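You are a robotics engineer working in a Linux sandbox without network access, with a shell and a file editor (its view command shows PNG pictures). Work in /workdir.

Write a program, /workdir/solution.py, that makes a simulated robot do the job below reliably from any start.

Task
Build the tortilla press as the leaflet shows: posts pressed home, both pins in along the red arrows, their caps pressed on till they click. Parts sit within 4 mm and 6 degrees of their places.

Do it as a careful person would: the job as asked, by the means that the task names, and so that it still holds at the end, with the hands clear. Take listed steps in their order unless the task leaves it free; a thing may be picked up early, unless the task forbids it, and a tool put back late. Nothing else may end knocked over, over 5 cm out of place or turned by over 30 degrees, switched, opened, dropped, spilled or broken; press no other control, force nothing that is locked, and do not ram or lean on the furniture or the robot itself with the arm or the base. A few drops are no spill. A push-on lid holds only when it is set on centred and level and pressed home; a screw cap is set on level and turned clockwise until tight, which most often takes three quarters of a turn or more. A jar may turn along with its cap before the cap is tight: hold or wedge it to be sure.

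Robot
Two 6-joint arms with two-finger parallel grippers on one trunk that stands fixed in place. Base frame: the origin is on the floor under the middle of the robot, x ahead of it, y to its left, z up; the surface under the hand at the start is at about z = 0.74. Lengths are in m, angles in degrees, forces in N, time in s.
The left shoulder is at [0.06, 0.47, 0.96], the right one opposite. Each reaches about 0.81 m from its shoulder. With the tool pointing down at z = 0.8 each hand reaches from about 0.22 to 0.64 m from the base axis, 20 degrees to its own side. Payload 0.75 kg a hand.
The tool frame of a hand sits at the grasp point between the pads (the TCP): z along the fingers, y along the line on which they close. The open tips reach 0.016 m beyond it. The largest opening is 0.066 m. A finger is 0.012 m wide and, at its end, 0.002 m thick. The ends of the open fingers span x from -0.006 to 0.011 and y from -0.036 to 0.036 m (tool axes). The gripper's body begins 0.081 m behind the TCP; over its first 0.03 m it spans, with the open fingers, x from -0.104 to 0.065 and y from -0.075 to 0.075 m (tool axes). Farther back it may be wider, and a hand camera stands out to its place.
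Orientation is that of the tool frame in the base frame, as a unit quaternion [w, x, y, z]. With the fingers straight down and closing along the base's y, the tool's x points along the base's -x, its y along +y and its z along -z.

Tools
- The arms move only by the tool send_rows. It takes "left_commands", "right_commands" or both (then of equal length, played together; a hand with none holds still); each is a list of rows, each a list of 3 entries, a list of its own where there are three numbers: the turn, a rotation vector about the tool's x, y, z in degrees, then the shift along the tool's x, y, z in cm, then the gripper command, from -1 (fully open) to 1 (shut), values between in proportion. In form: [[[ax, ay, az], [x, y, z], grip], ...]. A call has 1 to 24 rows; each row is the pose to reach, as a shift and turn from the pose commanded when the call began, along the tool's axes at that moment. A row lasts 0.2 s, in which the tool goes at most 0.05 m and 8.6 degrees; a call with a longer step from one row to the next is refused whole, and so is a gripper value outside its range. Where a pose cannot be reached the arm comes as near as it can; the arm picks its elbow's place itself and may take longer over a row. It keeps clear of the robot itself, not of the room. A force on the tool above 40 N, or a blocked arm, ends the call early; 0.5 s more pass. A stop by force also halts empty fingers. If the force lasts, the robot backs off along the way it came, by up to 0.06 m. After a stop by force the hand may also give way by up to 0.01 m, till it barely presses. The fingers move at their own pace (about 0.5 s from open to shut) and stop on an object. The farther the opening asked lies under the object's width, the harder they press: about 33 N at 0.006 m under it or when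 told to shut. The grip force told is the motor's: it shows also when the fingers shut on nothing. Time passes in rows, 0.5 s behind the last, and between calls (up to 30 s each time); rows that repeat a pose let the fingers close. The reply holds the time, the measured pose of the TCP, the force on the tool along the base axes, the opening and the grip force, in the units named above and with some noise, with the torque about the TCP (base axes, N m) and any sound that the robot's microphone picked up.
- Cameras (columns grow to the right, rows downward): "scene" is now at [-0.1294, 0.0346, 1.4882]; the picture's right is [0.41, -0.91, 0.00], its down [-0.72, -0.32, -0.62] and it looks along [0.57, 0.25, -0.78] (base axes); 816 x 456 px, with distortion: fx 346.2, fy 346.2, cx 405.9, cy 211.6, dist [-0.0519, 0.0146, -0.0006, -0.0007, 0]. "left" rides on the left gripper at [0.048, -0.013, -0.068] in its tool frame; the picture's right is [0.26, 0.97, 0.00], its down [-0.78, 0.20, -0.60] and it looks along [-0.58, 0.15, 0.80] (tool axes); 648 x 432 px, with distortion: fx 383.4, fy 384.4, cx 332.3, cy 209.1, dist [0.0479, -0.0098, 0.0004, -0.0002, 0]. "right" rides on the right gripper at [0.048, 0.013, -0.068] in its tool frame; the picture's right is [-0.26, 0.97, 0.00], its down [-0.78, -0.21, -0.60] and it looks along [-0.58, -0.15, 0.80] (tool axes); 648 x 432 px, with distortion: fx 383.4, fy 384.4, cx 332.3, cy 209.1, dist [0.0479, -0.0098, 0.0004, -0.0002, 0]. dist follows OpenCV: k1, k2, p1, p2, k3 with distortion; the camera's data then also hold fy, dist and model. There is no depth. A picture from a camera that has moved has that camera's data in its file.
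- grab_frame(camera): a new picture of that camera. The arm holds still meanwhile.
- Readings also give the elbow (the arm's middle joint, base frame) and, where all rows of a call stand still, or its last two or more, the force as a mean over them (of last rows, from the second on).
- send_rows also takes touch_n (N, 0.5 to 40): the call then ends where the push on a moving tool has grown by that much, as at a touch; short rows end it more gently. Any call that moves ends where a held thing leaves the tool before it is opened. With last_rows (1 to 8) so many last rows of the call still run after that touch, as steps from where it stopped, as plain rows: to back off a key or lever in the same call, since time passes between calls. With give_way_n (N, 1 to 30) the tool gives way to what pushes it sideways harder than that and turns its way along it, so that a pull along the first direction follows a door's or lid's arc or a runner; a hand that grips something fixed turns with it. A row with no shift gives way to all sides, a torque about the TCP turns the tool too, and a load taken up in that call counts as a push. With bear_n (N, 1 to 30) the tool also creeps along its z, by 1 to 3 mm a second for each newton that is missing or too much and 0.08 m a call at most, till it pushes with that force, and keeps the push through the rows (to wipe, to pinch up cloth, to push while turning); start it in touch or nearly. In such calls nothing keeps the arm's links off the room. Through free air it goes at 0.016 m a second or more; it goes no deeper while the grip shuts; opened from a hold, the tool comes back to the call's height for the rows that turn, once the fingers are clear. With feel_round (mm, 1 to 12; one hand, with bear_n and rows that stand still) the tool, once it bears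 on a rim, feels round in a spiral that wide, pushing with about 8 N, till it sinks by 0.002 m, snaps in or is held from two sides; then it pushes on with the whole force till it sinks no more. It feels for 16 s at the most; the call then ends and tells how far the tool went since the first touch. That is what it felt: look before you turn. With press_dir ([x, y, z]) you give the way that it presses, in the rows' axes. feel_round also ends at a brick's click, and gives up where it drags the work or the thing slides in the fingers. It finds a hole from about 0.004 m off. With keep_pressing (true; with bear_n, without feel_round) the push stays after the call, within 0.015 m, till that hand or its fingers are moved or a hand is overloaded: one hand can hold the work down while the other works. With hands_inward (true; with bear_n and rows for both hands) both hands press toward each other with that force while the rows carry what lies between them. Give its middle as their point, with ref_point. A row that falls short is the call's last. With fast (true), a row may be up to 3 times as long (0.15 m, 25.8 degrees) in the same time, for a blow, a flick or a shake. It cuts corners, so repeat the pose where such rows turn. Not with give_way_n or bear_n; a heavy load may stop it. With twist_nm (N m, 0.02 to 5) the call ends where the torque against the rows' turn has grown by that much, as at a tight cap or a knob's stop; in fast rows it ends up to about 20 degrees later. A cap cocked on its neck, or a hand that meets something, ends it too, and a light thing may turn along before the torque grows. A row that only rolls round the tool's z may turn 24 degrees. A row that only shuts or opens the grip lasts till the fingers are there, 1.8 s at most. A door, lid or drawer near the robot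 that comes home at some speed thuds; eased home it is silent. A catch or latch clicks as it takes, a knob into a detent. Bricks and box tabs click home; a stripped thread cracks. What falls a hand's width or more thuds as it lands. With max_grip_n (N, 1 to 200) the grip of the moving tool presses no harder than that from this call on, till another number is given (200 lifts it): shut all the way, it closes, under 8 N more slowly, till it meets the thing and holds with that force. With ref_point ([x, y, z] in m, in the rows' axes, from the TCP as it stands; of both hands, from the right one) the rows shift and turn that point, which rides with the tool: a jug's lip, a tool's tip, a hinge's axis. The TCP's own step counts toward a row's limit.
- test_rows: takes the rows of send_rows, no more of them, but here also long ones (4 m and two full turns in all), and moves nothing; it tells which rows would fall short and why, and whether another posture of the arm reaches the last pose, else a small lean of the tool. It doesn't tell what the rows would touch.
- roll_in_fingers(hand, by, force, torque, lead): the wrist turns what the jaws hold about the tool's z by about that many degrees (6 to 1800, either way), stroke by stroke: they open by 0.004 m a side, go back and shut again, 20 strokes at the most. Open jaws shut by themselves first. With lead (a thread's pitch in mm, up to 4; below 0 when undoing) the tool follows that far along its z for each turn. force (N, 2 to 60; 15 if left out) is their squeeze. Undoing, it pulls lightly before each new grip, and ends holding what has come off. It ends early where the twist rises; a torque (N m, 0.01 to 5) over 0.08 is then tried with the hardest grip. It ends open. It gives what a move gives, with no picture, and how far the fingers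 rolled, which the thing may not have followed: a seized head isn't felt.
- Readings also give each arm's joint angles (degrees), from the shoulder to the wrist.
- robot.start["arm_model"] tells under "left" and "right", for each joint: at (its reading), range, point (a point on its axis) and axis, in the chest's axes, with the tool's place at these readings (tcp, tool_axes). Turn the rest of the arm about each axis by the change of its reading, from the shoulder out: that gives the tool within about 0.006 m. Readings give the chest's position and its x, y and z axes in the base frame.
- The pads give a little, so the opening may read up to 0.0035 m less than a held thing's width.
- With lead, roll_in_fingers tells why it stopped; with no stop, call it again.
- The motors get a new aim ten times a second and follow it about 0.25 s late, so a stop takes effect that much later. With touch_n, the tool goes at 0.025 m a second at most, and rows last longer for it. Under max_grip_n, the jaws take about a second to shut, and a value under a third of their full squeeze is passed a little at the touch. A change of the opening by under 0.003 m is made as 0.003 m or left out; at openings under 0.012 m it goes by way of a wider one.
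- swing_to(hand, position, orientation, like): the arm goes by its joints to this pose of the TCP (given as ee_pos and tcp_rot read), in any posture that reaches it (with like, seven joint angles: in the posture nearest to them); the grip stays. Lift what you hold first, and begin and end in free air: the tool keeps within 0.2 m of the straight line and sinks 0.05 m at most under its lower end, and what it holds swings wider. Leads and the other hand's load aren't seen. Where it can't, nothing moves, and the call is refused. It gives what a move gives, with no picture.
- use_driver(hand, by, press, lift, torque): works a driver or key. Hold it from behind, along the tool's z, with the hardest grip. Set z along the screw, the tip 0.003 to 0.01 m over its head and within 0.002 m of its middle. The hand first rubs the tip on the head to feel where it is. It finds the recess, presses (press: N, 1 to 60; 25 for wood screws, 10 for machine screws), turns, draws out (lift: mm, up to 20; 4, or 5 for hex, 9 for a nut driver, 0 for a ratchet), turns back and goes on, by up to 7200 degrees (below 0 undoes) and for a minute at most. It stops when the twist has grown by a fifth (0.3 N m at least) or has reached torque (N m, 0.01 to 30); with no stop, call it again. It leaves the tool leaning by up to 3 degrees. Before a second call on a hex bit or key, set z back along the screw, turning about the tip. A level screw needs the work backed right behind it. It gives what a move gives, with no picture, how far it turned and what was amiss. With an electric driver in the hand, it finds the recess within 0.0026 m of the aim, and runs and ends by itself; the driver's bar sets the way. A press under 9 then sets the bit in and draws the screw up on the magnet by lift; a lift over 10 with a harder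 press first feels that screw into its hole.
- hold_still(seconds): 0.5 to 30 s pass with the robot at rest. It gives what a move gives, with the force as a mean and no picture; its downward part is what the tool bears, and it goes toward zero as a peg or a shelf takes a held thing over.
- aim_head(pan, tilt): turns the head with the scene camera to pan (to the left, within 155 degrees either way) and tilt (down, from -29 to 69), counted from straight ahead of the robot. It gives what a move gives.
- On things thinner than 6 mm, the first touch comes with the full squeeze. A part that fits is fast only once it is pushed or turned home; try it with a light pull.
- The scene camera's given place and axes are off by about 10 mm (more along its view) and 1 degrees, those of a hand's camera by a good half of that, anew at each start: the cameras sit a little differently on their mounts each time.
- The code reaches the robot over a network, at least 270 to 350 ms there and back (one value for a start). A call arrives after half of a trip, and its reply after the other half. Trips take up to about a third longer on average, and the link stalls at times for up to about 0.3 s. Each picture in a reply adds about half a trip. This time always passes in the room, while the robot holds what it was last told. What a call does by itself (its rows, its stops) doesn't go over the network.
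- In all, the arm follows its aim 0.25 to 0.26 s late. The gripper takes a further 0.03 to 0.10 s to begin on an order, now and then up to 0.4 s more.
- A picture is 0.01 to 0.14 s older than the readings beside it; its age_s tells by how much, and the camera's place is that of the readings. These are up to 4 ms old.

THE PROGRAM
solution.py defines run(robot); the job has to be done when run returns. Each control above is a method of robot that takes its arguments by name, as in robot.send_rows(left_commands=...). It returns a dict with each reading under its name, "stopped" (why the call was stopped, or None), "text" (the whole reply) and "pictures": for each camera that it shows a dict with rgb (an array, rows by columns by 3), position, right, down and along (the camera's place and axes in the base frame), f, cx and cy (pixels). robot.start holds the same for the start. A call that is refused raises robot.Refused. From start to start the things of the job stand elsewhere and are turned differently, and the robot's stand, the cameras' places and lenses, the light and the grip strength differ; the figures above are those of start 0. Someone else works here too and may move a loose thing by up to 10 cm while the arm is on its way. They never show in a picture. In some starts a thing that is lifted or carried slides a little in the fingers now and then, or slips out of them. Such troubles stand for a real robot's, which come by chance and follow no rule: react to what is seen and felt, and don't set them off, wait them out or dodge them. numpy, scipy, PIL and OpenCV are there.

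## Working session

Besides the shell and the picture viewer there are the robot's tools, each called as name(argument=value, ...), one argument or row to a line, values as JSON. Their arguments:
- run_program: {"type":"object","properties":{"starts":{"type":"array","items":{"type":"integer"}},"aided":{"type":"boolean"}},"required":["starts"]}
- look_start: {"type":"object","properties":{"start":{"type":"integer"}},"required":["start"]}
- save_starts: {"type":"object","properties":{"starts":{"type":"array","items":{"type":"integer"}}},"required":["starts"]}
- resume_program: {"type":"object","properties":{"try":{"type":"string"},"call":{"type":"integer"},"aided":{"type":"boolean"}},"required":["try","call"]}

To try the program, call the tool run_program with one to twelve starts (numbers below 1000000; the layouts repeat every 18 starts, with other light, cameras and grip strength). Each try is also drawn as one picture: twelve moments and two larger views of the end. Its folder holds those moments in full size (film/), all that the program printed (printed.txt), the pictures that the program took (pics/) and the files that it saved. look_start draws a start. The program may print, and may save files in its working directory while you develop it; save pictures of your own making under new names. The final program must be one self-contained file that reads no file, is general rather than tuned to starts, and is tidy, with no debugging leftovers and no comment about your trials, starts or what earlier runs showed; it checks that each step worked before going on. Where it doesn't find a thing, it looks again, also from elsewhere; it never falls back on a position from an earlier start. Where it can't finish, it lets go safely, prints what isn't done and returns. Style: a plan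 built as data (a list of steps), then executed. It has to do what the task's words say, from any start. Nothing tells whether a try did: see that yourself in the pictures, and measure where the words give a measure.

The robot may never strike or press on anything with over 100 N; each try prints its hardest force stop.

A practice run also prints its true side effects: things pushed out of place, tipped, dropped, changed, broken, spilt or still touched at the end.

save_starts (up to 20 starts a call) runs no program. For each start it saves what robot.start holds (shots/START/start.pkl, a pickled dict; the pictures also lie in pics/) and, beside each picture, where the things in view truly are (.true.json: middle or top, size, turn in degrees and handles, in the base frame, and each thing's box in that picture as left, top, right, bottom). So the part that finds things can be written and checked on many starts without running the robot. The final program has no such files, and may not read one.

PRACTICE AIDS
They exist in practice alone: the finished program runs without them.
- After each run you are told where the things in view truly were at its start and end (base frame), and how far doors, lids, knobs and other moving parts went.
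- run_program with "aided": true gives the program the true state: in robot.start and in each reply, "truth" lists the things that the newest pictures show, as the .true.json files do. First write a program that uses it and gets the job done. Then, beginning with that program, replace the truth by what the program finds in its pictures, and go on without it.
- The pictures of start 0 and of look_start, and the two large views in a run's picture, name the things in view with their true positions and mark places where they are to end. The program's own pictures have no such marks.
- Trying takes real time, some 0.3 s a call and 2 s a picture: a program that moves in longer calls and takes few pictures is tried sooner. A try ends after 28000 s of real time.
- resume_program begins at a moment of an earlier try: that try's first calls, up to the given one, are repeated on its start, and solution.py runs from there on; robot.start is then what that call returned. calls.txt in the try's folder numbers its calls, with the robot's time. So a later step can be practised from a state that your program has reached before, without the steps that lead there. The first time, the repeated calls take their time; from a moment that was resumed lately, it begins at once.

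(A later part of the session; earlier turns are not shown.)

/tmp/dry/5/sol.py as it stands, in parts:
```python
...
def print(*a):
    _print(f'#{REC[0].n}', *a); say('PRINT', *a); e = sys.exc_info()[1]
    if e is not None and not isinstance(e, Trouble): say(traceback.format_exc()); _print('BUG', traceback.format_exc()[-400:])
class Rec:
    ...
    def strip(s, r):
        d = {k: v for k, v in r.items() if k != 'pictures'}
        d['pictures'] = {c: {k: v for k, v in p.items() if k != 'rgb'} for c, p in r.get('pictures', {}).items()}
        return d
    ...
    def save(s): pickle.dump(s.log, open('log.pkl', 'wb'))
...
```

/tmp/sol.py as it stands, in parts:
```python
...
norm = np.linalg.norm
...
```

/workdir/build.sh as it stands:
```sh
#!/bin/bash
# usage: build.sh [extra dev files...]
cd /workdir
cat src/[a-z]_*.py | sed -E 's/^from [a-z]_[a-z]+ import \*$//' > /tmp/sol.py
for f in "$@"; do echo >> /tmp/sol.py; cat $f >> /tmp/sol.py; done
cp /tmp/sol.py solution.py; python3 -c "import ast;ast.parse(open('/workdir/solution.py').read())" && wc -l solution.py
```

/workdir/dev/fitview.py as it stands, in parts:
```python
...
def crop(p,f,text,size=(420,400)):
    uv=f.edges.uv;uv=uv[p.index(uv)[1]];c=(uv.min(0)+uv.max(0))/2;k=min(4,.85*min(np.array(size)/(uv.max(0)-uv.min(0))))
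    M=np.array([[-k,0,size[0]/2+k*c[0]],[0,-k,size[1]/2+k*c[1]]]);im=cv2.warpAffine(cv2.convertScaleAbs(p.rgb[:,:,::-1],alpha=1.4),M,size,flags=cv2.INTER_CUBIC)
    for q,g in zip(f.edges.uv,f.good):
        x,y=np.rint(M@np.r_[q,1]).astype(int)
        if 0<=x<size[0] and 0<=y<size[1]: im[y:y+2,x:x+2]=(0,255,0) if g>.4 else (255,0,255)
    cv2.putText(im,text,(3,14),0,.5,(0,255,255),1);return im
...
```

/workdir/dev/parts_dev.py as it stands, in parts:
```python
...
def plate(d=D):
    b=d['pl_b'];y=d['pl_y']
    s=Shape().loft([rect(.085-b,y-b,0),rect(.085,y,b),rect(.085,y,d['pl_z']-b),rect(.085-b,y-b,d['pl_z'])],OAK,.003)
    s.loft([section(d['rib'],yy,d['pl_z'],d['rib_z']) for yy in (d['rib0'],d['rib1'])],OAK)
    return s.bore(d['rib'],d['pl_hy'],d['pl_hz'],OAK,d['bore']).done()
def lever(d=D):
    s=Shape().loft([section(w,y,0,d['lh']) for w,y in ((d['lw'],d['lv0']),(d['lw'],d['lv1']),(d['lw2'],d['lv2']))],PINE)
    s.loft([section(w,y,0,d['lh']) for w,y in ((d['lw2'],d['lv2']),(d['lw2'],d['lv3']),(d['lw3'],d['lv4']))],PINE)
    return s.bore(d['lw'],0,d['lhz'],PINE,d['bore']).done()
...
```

```bash
cd /workdir && ./build.sh && grep -n "truth\|open(\|pickle" solution.py | head; sed -n 108,122p solution.py; cp solution.py /tmp/solution_v1.py; md5sum solution.py
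```

```text
2795 solution.py
def spread(mm, degrees):
    """Covariance of a pose from its standard deviations along and about its axes."""
    return np.diag(np.r_[np.ones(3) * mm / 1000, np.radians(np.ones(3) * degrees)] ** 2)


def grid(*axes):
    """Every combination of the given values, as one flat array for each."""
    return [a.ravel() for a in np.meshgrid(*axes, indexing='ij')]


# ---------------------------------------------------------------- shapes

ROUND, SHARP, OPENING, MARK = range(4)
OAK, PINE, WALNUT, RED, STEEL, BLACK = range(6)
BORE = 0.0055
4b68e94ff1368c54ce99b5ec43d0cdd0  solution.py
```

run_program(
  starts=[84,85,86,87,91,94,95,97,99,100,101,106],
)

```text
start 84: the program ran to its end; ended at 1184 s after 630 calls; force stops 0; side effects: none; picture: runs/023_start84/film.png
truly, at the start (base frame, m): tortilla press base middle [0.411, 0.021, 0.757], turned -91.0 degrees; press plate middle [0.496, 0.238, 0.761], turned -81.0 degrees; lever middle [0.51, 0.428, 0.751], turned -82.0 degrees; steel pin middle [0.412, -0.149, 0.757], turned 15.0 degrees; steel pin middle [0.366, -0.161, 0.757], turned 15.0 degrees; short post middle [0.492, -0.341, 0.75], turned 3.0 degrees; short post middle [0.385, -0.372, 0.75], turned 116.0 degrees; tall post middle [0.254, -0.166, 0.75], turned -77.0 degrees; tall post middle [0.665, -0.19, 0.75], turned 21.0 degrees; red cap middle [0.436, -0.24, 0.756], turned 15.0 degrees; red cap middle [0.39, -0.252, 0.756], turned 15.0 degrees; pin rest middle [0.396, -0.18, 0.748], turned -75.0 degrees; leaflet middle [0.76, 0.093, 0.873], turned -91.0 degrees
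truly, at the end (base frame, m): tortilla press base middle [0.411, 0.021, 0.757], turned -91.0 degrees; press plate middle [0.432, 0.021, 0.795], turned -91.0 degrees; lever middle [0.426, 0.021, 0.827], turned -90.0 degrees; steel pin middle [0.299, 0.022, 0.826], turned -1.0 degrees; steel pin middle [0.523, 0.018, 0.804], turned 179.0 degrees; short post middle [0.522, -0.01, 0.788], turned -91.0 degrees; short post middle [0.523, 0.048, 0.788], turned -91.0 degrees; tall post middle [0.298, -0.007, 0.799], turned -91.0 degrees; tall post middle [0.299, 0.051, 0.799], turned -91.0 degrees; red cap middle [0.521, -0.032, 0.804], turned -1.0 degrees; red cap middle [0.299, -0.028, 0.826], turned 0.0 degrees
The press is built.

start 85: the program ran to its end; ended at 1074 s after 590 calls; force stops 0; side effects: none; picture: runs/023_start85/film.png
truly, at the start (base frame, m): tortilla press base middle [0.376, -0.049, 0.757], turned -106.0 degrees; press plate middle [0.355, 0.207, 0.761], turned -98.0 degrees; lever middle [0.392, 0.418, 0.751], turned -62.0 degrees; steel pin middle [0.365, -0.259, 0.757], turned -6.0 degrees; steel pin middle [0.317, -0.254, 0.757], turned -6.0 degrees; short post middle [0.449, -0.247, 0.75], turned 167.0 degrees; short post middle [0.469, -0.45, 0.75], turned -171.0 degrees; tall post middle [0.361, -0.454, 0.75], turned -177.0 degrees; tall post middle [0.564, -0.284, 0.75], turned 131.0 degrees; red cap middle [0.354, -0.353, 0.756], turned -6.0 degrees; red cap middle [0.306, -0.347, 0.756], turned -6.0 degrees; pin rest middle [0.338, -0.282, 0.748], turned -96.0 degrees
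truly, at the end (base frame, m): tortilla press base middle [0.375, -0.008, 0.757], turned -85.0 degrees; press plate middle [0.396, -0.005, 0.795], turned -85.0 degrees; lever middle [0.391, -0.007, 0.827], turned -85.0 degrees; steel pin middle [0.263, -0.018, 0.826], turned 5.0 degrees; steel pin middle [0.486, 0.001, 0.804], turned -175.0 degrees; short post middle [0.489, -0.028, 0.788], turned -85.0 degrees; short post middle [0.485, 0.03, 0.788], turned -85.0 degrees; tall post middle [0.261, 0.011, 0.799], turned -86.0 degrees; tall post middle [0.266, -0.046, 0.799], turned -85.0 degrees; red cap middle [0.491, -0.048, 0.804], turned 5.0 degrees; red cap middle [0.268, -0.068, 0.826], turned 5.0 degrees; pin rest middle [0.337, -0.283, 0.748], turned -97.0 degrees
first short post: the short post lies otherwise than expected
plate pin: the pin slipped out of the right hand
The press is built.

start 86: the program ran to its end; ended at 1257 s after 661 calls; force stops 0; side effects: none; picture: runs/023_start86/film.png
truly, at the start (base frame, m): tortilla press base middle [0.349, 0.084, 0.757], turned -93.0 degrees; press plate middle [0.391, 0.286, 0.761], turned -91.0 degrees; lever middle [0.419, 0.524, 0.751], turned -40.0 degrees; steel pin middle [0.285, -0.167, 0.757], turned 2.0 degrees; steel pin middle [0.237, -0.169, 0.757], turned 2.0 degrees; short post middle [0.578, -0.008, 0.75], turned 17.0 degrees; short post middle [0.323, -0.058, 0.75], turned 0.0 degrees; tall post middle [0.484, -0.212, 0.75], turned -19.0 degrees; tall post middle [0.43, -0.1, 0.75], turned -170.0 degrees; red cap middle [0.288, -0.261, 0.756], turned 2.0 degrees; red cap middle [0.24, -0.262, 0.756], turned 2.0 degrees; pin rest middle [0.263, -0.194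, 0.748], turned -88.0 degrees
truly, at the end (base frame, m): tortilla press base middle [0.362, 0.009, 0.757], turned -90.0 degrees; press plate middle [0.383, 0.01, 0.795], turned -90.0 degrees; lever middle [0.377, 0.009, 0.827], turned -90.0 degrees; steel pin middle [0.475, 0.007, 0.804], turned 180.0 degrees; steel pin middle [0.25, 0.008, 0.826], turned 180.0 degrees; short post middle [0.474, -0.021, 0.788], turned -90.0 degrees; short post middle [0.474, 0.037, 0.788], turned -90.0 degrees; tall post middle [0.25, -0.02, 0.799], turned 90.0 degrees; tall post middle [0.25, 0.038, 0.799], turned -90.0 degrees; red cap middle [0.474, -0.043, 0.804], turned 0.0 degrees; red cap middle [0.249, -0.042, 0.826], turned 0.0 degrees; pin rest middle [0.26, -0.194, 0.748], turned -89.0 degrees
plate cap: the fingers did not close squarely on the pin
The press is built.

start 87: the program ran to its end; ended at 1184 s after 638 calls; force stops 0; side effects: none; picture: runs/023_start87/film.png
truly, at the start (base frame, m): tortilla press base middle [0.492, 0.063, 0.757], turned 98.0 degrees; press plate middle [0.489, 0.279, 0.761], turned -88.0 degrees; lever middle [0.478, 0.464, 0.751], turned -86.0 degrees; steel pin middle [0.352, -0.126, 0.757], turned 18.0 degrees; steel pin middle [0.306, -0.141, 0.757], turned 18.0 degrees; short post middle [0.514, -0.127, 0.75], turned 172.0 degrees; short post middle [0.495, -0.264, 0.75], turned -92.0 degrees; tall post middle [0.617, -0.255, 0.75], turned 128.0 degrees; tall post middle [0.411, -0.356, 0.75], turned -134.0 degrees; red cap middle [0.381, -0.215, 0.756], turned 18.0 degrees; red cap middle [0.336, -0.23, 0.756], turned 18.0 degrees; pin rest middle [0.338, -0.158, 0.748], turned -72.0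 degrees
truly, at the end (base frame, m): tortilla press base middle [0.385, 0.029, 0.757], turned 86.0 degrees; press plate middle [0.364, 0.03, 0.795], turned 86.0 degrees; lever middle [0.369, 0.03, 0.827], turned 87.0 degrees; steel pin middle [0.496, 0.023, 0.826], turned -4.0 degrees; steel pin middle [0.273, 0.036, 0.804], turned 176.0 degrees; short post middle [0.271, 0.008, 0.788], turned -94.0 degrees; short post middle [0.275, 0.065, 0.788], turned -94.0 degrees; tall post middle [0.494, -0.007, 0.799], turned -94.0 degrees; tall post middle [0.498, 0.051, 0.799], turned -94.0 degrees; red cap middle [0.277, 0.086, 0.804], turned -4.0 degrees; red cap middle [0.499, 0.073, 0.826], turned -4.0 degrees
plate: the plate lies otherwise than expected
The press is built.

start 91: the program ran to its end; ended at 1137 s after 632 calls; force stops 0; side effects: none; picture: runs/023_start91/film.png
truly, at the start (base frame, m): tortilla press base middle [0.349, -0.064, 0.757], turned -94.0 degrees; press plate middle [0.358, 0.216, 0.761], turned -68.0 degrees; lever middle [0.409, 0.444, 0.751], turned 115.0 degrees; steel pin middle [0.294, -0.268, 0.757], turned -6.0 degrees; steel pin middle [0.246, -0.263, 0.757], turned -6.0 degrees; short post middle [0.395, -0.359, 0.75], turned 118.0 degrees; short post middle [0.331, -0.473, 0.75], turned -136.0 degrees; tall post middle [0.412, -0.258, 0.75], turned -28.0 degrees; tall post middle [0.656, -0.211, 0.75], turned -18.0 degrees; red cap middle [0.284, -0.362, 0.756], turned -6.0 degrees; red cap middle [0.236, -0.356, 0.756], turned -6.0 degrees; pin rest middle [0.268, -0.291, 0.748], turned -96.0 degrees
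truly, at the end (base frame, m): tortilla press base middle [0.379, -0.007, 0.757], turned -90.0 degrees; press plate middle [0.401, -0.005, 0.795], turned -90.0 degrees; lever middle [0.395, -0.007, 0.827], turned -90.0 degrees; steel pin middle [0.491, -0.006, 0.804], turned 0.0 degrees; steel pin middle [0.268, -0.008, 0.826], turned 0.0 degrees; short post middle [0.491, 0.023, 0.788], turned -90.0 degrees; short post middle [0.492, -0.035, 0.788], turned -90.0 degrees; tall post middle [0.268, -0.036, 0.799], turned -90.0 degrees; tall post middle [0.267, 0.022, 0.799], turned -90.0 degrees; red cap middle [0.491, -0.056, 0.804], turned 0.0 degrees; red cap middle [0.268, -0.058, 0.826], turned -180.0 degrees; pin rest middle [0.265, -0.292, 0.748], turned -96.0 degrees
The press is built.

start 94: the program ran to its end; ended at 1258 s after 699 calls; force stops 0; side effects: none; picture: runs/023_start94/film.png
truly, at the start (base frame, m): tortilla press base middle [0.42, -0.069, 0.757], turned -89.0 degrees; press plate middle [0.418, 0.137, 0.761], turned -82.0 degrees; lever middle [0.415, 0.313, 0.751], turned -77.0 degrees; steel pin middle [0.288, -0.318, 0.757], turned 5.0 degrees; steel pin middle [0.24, -0.323, 0.757], turned 5.0 degrees; short post middle [0.401, -0.259, 0.75], turned -74.0 degrees; short post middle [0.563, -0.38, 0.75], turned -147.0 degrees; tall post middle [0.493, -0.225, 0.75], turned -7.0 degrees; tall post middle [0.416, -0.407, 0.75], turned -109.0 degrees; red cap middle [0.297, -0.412, 0.756], turned 5.0 degrees; red cap middle [0.249, -0.416, 0.756], turned 5.0 degrees; pin rest middle [0.267, -0.346, 0.748], turned -85.0 degrees
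truly, at the end (base frame, m): tortilla press base middle [0.387, -0.047, 0.757], turned -82.0 degrees; press plate middle [0.408, -0.045, 0.795], turned -81.0 degrees; lever middle [0.402, -0.046, 0.827], turned -82.0 degrees; steel pin middle [0.498, -0.032, 0.804], turned -172.0 degrees; steel pin middle [0.276, -0.065, 0.826], turned 9.0 degrees; short post middle [0.494, -0.002, 0.788], turned -82.0 degrees; short post middle [0.502, -0.06, 0.788], turned -82.0 degrees; tall post middle [0.272, -0.035, 0.799], turned -82.0 degrees; tall post middle [0.281, -0.093, 0.799], turned -82.0 degrees; red cap middle [0.505, -0.081, 0.804], turned 8.0 degrees; red cap middle [0.283, -0.114, 0.826], turned 9.0 degrees; pin rest middle [0.265, -0.347, 0.748], turned -85.0 degrees
The press is built.

start 95: the program ran to its end; ended at 1467 s after 849 calls; force stops 0; side effects: none; picture: runs/023_start95/film.png
truly, at the start (base frame, m): tortilla press base middle [0.45, 0.079, 0.757], turned -96.0 degrees; press plate middle [0.451, 0.285, 0.761], turned -90.0 degrees; lever middle [0.433, 0.479, 0.751], turned -75.0 degrees; steel pin middle [0.341, -0.129, 0.757], turned -3.0 degrees; steel pin middle [0.293, -0.126, 0.757], turned -3.0 degrees; short post middle [0.285, -0.343, 0.75], turned 122.0 degrees; short post middle [0.527, -0.165, 0.75], turned -59.0 degrees; tall post middle [0.649, -0.152, 0.75], turned -164.0 degrees; tall post middle [0.484, -0.074, 0.75], turned -153.0 degrees; red cap middle [0.336, -0.223, 0.756], turned -3.0 degrees; red cap middle [0.288, -0.22, 0.756], turned -3.0 degrees; pin rest middle [0.316, -0.154, 0.748], turned -93.0 degrees
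truly, at the end (base frame, m): tortilla press base middle [0.377, 0.019, 0.757], turned -100.0 degrees; press plate middle [0.399, 0.015, 0.795], turned -99.0 degrees; lever middle [0.393, 0.016, 0.827], turned -99.0 degrees; steel pin middle [0.488, 0.0, 0.804], turned 170.0 degrees; steel pin middle [0.267, 0.036, 0.826], turned -9.0 degrees; short post middle [0.493, 0.029, 0.788], turned -99.0 degrees; short post middle [0.483, -0.028, 0.788], turned -100.0 degrees; tall post middle [0.262, 0.009, 0.799], turned -100.0 degrees; tall post middle [0.272, 0.066, 0.799], turned -99.0 degrees; red cap middle [0.479, -0.05, 0.804], turned 170.0 degrees; red cap middle [0.258, -0.013, 0.826], turned 171.0 degrees
first tall post: the tall post does not go in
first tall post: the tall post does not go in
plate: the plate lies otherwise than expected
The press is built.

start 97: the program ran to its end; ended at 1165 s after 620 calls; force stops 0; side effects: none; picture: runs/023_start97/film.png
truly, at the start (base frame, m): tortilla press base middle [0.442, -0.034, 0.757], turned -101.0 degrees; press plate middle [0.512, 0.202, 0.761], turned -90.0 degrees; lever middle [0.459, 0.385, 0.751], turned -95.0 degrees; steel pin middle [0.487, -0.229, 0.757], turned 10.0 degrees; steel pin middle [0.439, -0.238, 0.757], turned 10.0 degrees; short post middle [0.294, -0.401, 0.75], turned -114.0 degrees; short post middle [0.586, -0.215, 0.75], turned 24.0 degrees; tall post middle [0.338, -0.274, 0.75], turned 59.0 degrees; tall post middle [0.639, -0.405, 0.75], turned 161.0 degrees; red cap middle [0.504, -0.322, 0.756], turned 10.0 degrees; red cap middle [0.457, -0.33, 0.756], turned 10.0 degrees; pin rest middle [0.468, -0.259, 0.748], turned -80.0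 degrees
truly, at the end (base frame, m): tortilla press base middle [0.376, -0.024, 0.757], turned -103.0 degrees; press plate middle [0.397, -0.028, 0.795], turned -103.0 degrees; lever middle [0.391, -0.028, 0.827], turned -102.0 degrees; steel pin middle [0.485, -0.048, 0.804], turned 167.0 degrees; steel pin middle [0.267, 0.0, 0.826], turned -12.0 degrees; short post middle [0.492, -0.02, 0.788], turned -103.0 degrees; short post middle [0.479, -0.077, 0.788], turned -103.0 degrees; tall post middle [0.273, 0.029, 0.799], turned -103.0 degrees; tall post middle [0.26, -0.028, 0.799], turned 77.0 degrees; red cap middle [0.256, -0.049, 0.826], turned 168.0 degrees; red cap middle [0.474, -0.097, 0.804], turned -13.0 degrees
The press is built.

start 99: the program ran to its end; ended at 1118 s after 602 calls; force stops 0; side effects: none; picture: runs/023_start99/film.png
truly, at the start (base frame, m): tortilla press base middle [0.526, -0.047, 0.757], turned 89.0 degrees; press plate middle [0.452, 0.201, 0.761], turned 94.0 degrees; lever middle [0.573, 0.355, 0.751], turned -88.0 degrees; steel pin middle [0.342, -0.244, 0.757], turned -1.0 degrees; steel pin middle [0.294, -0.244, 0.757], turned -1.0 degrees; short post middle [0.464, -0.196, 0.75], turned 55.0 degrees; short post middle [0.633, -0.203, 0.75], turned -107.0 degrees; tall post middle [0.542, -0.198, 0.75], turned 57.0 degrees; tall post middle [0.562, -0.377, 0.75], turned 89.0 degrees; red cap middle [0.341, -0.338, 0.756], turned -1.0 degrees; red cap middle [0.293, -0.338, 0.756], turned -1.0 degrees; pin rest middle [0.318, -0.27, 0.748], turned -91.0 degrees
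truly, at the end (base frame, m): tortilla press base middle [0.369, 0.003, 0.757], turned 74.0 degrees; press plate middle [0.349, 0.008, 0.795], turned 74.0 degrees; lever middle [0.354, 0.007, 0.827], turned 73.0 degrees; steel pin middle [0.477, -0.028, 0.826], turned -16.0 degrees; steel pin middle [0.261, 0.035, 0.804], turned 164.0 degrees; short post middle [0.27, 0.062, 0.788], turned -106.0 degrees; short post middle [0.254, 0.006, 0.788], turned -106.0 degrees; tall post middle [0.485, -0.001, 0.799], turned -106.0 degrees; tall post middle [0.469, -0.056, 0.799], turned -106.0 degrees; red cap middle [0.275, 0.083, 0.804], turned -16.0 degrees; red cap middle [0.491, 0.02, 0.826], turned -16.0 degrees; pin rest middle [0.316, -0.271, 0.748], turned -90.0 degrees
The press is built.

start 100: the program ran to its end; ended at 1474 s after 806 calls; force stops 0; side effects: none; picture: runs/023_start100/film.png
truly, at the start (base frame, m): tortilla press base middle [0.542, -0.054, 0.757], turned -100.0 degrees; press plate middle [0.586, 0.206, 0.761], turned 156.0 degrees; lever middle [0.59, 0.388, 0.751], turned -83.0 degrees; steel pin middle [0.421, -0.265, 0.757], turned -17.0 degrees; steel pin middle [0.375, -0.251, 0.757], turned -17.0 degrees; short post middle [0.667, -0.348, 0.75], turned 13.0 degrees; short post middle [0.535, -0.339, 0.75], turned -1.0 degrees; tall post middle [0.529, -0.227, 0.75], turned 168.0 degrees; tall post middle [0.661, -0.244, 0.75], turned -156.0 degrees; red cap middle [0.394, -0.355, 0.756], turned -17.0 degrees; red cap middle [0.348, -0.341, 0.756], turned -17.0 degrees; pin rest middle [0.391, -0.283, 0.748], turned -107.0 degrees
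truly, at the end (base frame, m): tortilla press base middle [0.418, 0.005, 0.757], turned -93.0 degrees; press plate middle [0.438, 0.004, 0.795], turned -93.0 degrees; lever middle [0.433, 0.004, 0.827], turned -93.0 degrees; steel pin middle [0.305, 0.01, 0.826], turned 177.0 degrees; steel pin middle [0.53, -0.001, 0.804], turned -3.0 degrees; short post middle [0.528, -0.03, 0.788], turned -93.0 degrees; short post middle [0.531, 0.028, 0.788], turned -93.0 degrees; tall post middle [0.307, 0.04, 0.799], turned -93.0 degrees; tall post middle [0.304, -0.018, 0.799], turned -93.0 degrees; red cap middle [0.527, -0.051, 0.804], turned -3.0 degrees; red cap middle [0.303, -0.04, 0.826], turned -3.0 degrees; pin rest middle [0.389, -0.283, 0.748], turned -107.0 degrees
The press is built.

start 101: the program ran to its end; ended at 1567 s after 916 calls; force stops 2, the hardest at 40 N; side effects: none; picture: runs/023_start101/film.png
truly, at the start (base frame, m): tortilla press base middle [0.512, 0.029, 0.757], turned -93.0 degrees; press plate middle [0.571, 0.23, 0.761], turned -90.0 degrees; lever middle [0.579, 0.423, 0.751], turned 120.0 degrees; steel pin middle [0.469, -0.21, 0.757], turned -8.0 degrees; steel pin middle [0.421, -0.203, 0.757], turned -8.0 degrees; short post middle [0.393, -0.103, 0.75], turned -15.0 degrees; short post middle [0.553, -0.336, 0.75], turned 144.0 degrees; tall post middle [0.685, -0.131, 0.75], turned 54.0 degrees; tall post middle [0.668, -0.224, 0.75], turned 7.0 degrees; red cap middle [0.455, -0.303, 0.756], turned -8.0 degrees; red cap middle [0.408, -0.296, 0.756], turned -8.0 degrees; pin rest middle [0.442, -0.233, 0.748], turned -98.0 degrees
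truly, at the end (base frame, m): tortilla press base middle [0.422, 0.009, 0.757], turned -80.0 degrees; press plate middle [0.442, 0.013, 0.795], turned -80.0 degrees; lever middle [0.436, 0.012, 0.827], turned -80.0 degrees; steel pin middle [0.532, 0.027, 0.804], turned 11.0 degrees; steel pin middle [0.311, -0.011, 0.826], turned 10.0 degrees; short post middle [0.527, 0.057, 0.788], turned -80.0 degrees; short post middle [0.537, -0.001, 0.788], turned -80.0 degrees; tall post middle [0.316, -0.039, 0.799], turned -80.0 degrees; tall post middle [0.306, 0.018, 0.799], turned -81.0 degrees; red cap middle [0.319, -0.061, 0.826], turned -170.0 degrees; red cap middle [0.541, -0.022, 0.804], turned 11.0 degrees
second short post: the short post does not go in
plate cap: the cap did not click
plate cap: there is no way to take hold of the pin on the base
plate cap: there is no way to take hold of the pin on the base
The press is built.

start 106: the program ran to its end; ended at 1317 s after 726 calls; force stops 0; side effects: none; picture: runs/023_start106/film.png
truly, at the start (base frame, m): tortilla press base middle [0.401, 0.14, 0.757], turned 90.0 degrees; press plate middle [0.451, 0.35, 0.761], turned -86.0 degrees; lever middle [0.353, 0.522, 0.751], turned -77.0 degrees; steel pin middle [0.396, -0.087, 0.757], turned -15.0 degrees; steel pin middle [0.349, -0.074, 0.757], turned -15.0 degrees; short post middle [0.535, -0.019, 0.75], turned -42.0 degrees; short post middle [0.549, -0.164, 0.75], turned 124.0 degrees; tall post middle [0.254, -0.047, 0.75], turned -100.0 degrees; tall post middle [0.433, -0.257, 0.75], turned 161.0 degrees; red cap middle [0.371, -0.178, 0.756], turned -15.0 degrees; red cap middle [0.325, -0.165, 0.756],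 turned -15.0 degrees; pin rest middle [0.366, -0.106, 0.748], turned -105.0 degrees; leaflet middle [0.754, 0.191, 0.873], turned -77.0 degrees
truly, at the end (base frame, m): tortilla press base middle [0.387, 0.087, 0.757], turned 96.0 degrees; press plate middle [0.365, 0.087, 0.795], turned 96.0 degrees; lever middle [0.372, 0.086, 0.827], turned 96.0 degrees; steel pin middle [0.276, 0.077, 0.804], turned 6.0 degrees; steel pin middle [0.498, 0.1, 0.826], turned 6.0 degrees; short post middle [0.279, 0.047, 0.788], turned -85.0 degrees; short post middle [0.273, 0.105, 0.788], turned -84.0 degrees; tall post middle [0.496, 0.128, 0.799], turned -84.0 degrees; tall post middle [0.502, 0.07, 0.799], turned -84.0 degrees; red cap middle [0.27, 0.126, 0.804], turned 6.0 degrees; red cap middle [0.493, 0.149, 0.826], turned 6.0 degrees
second tall post: the tall post is not where it should be
The press is built.
```

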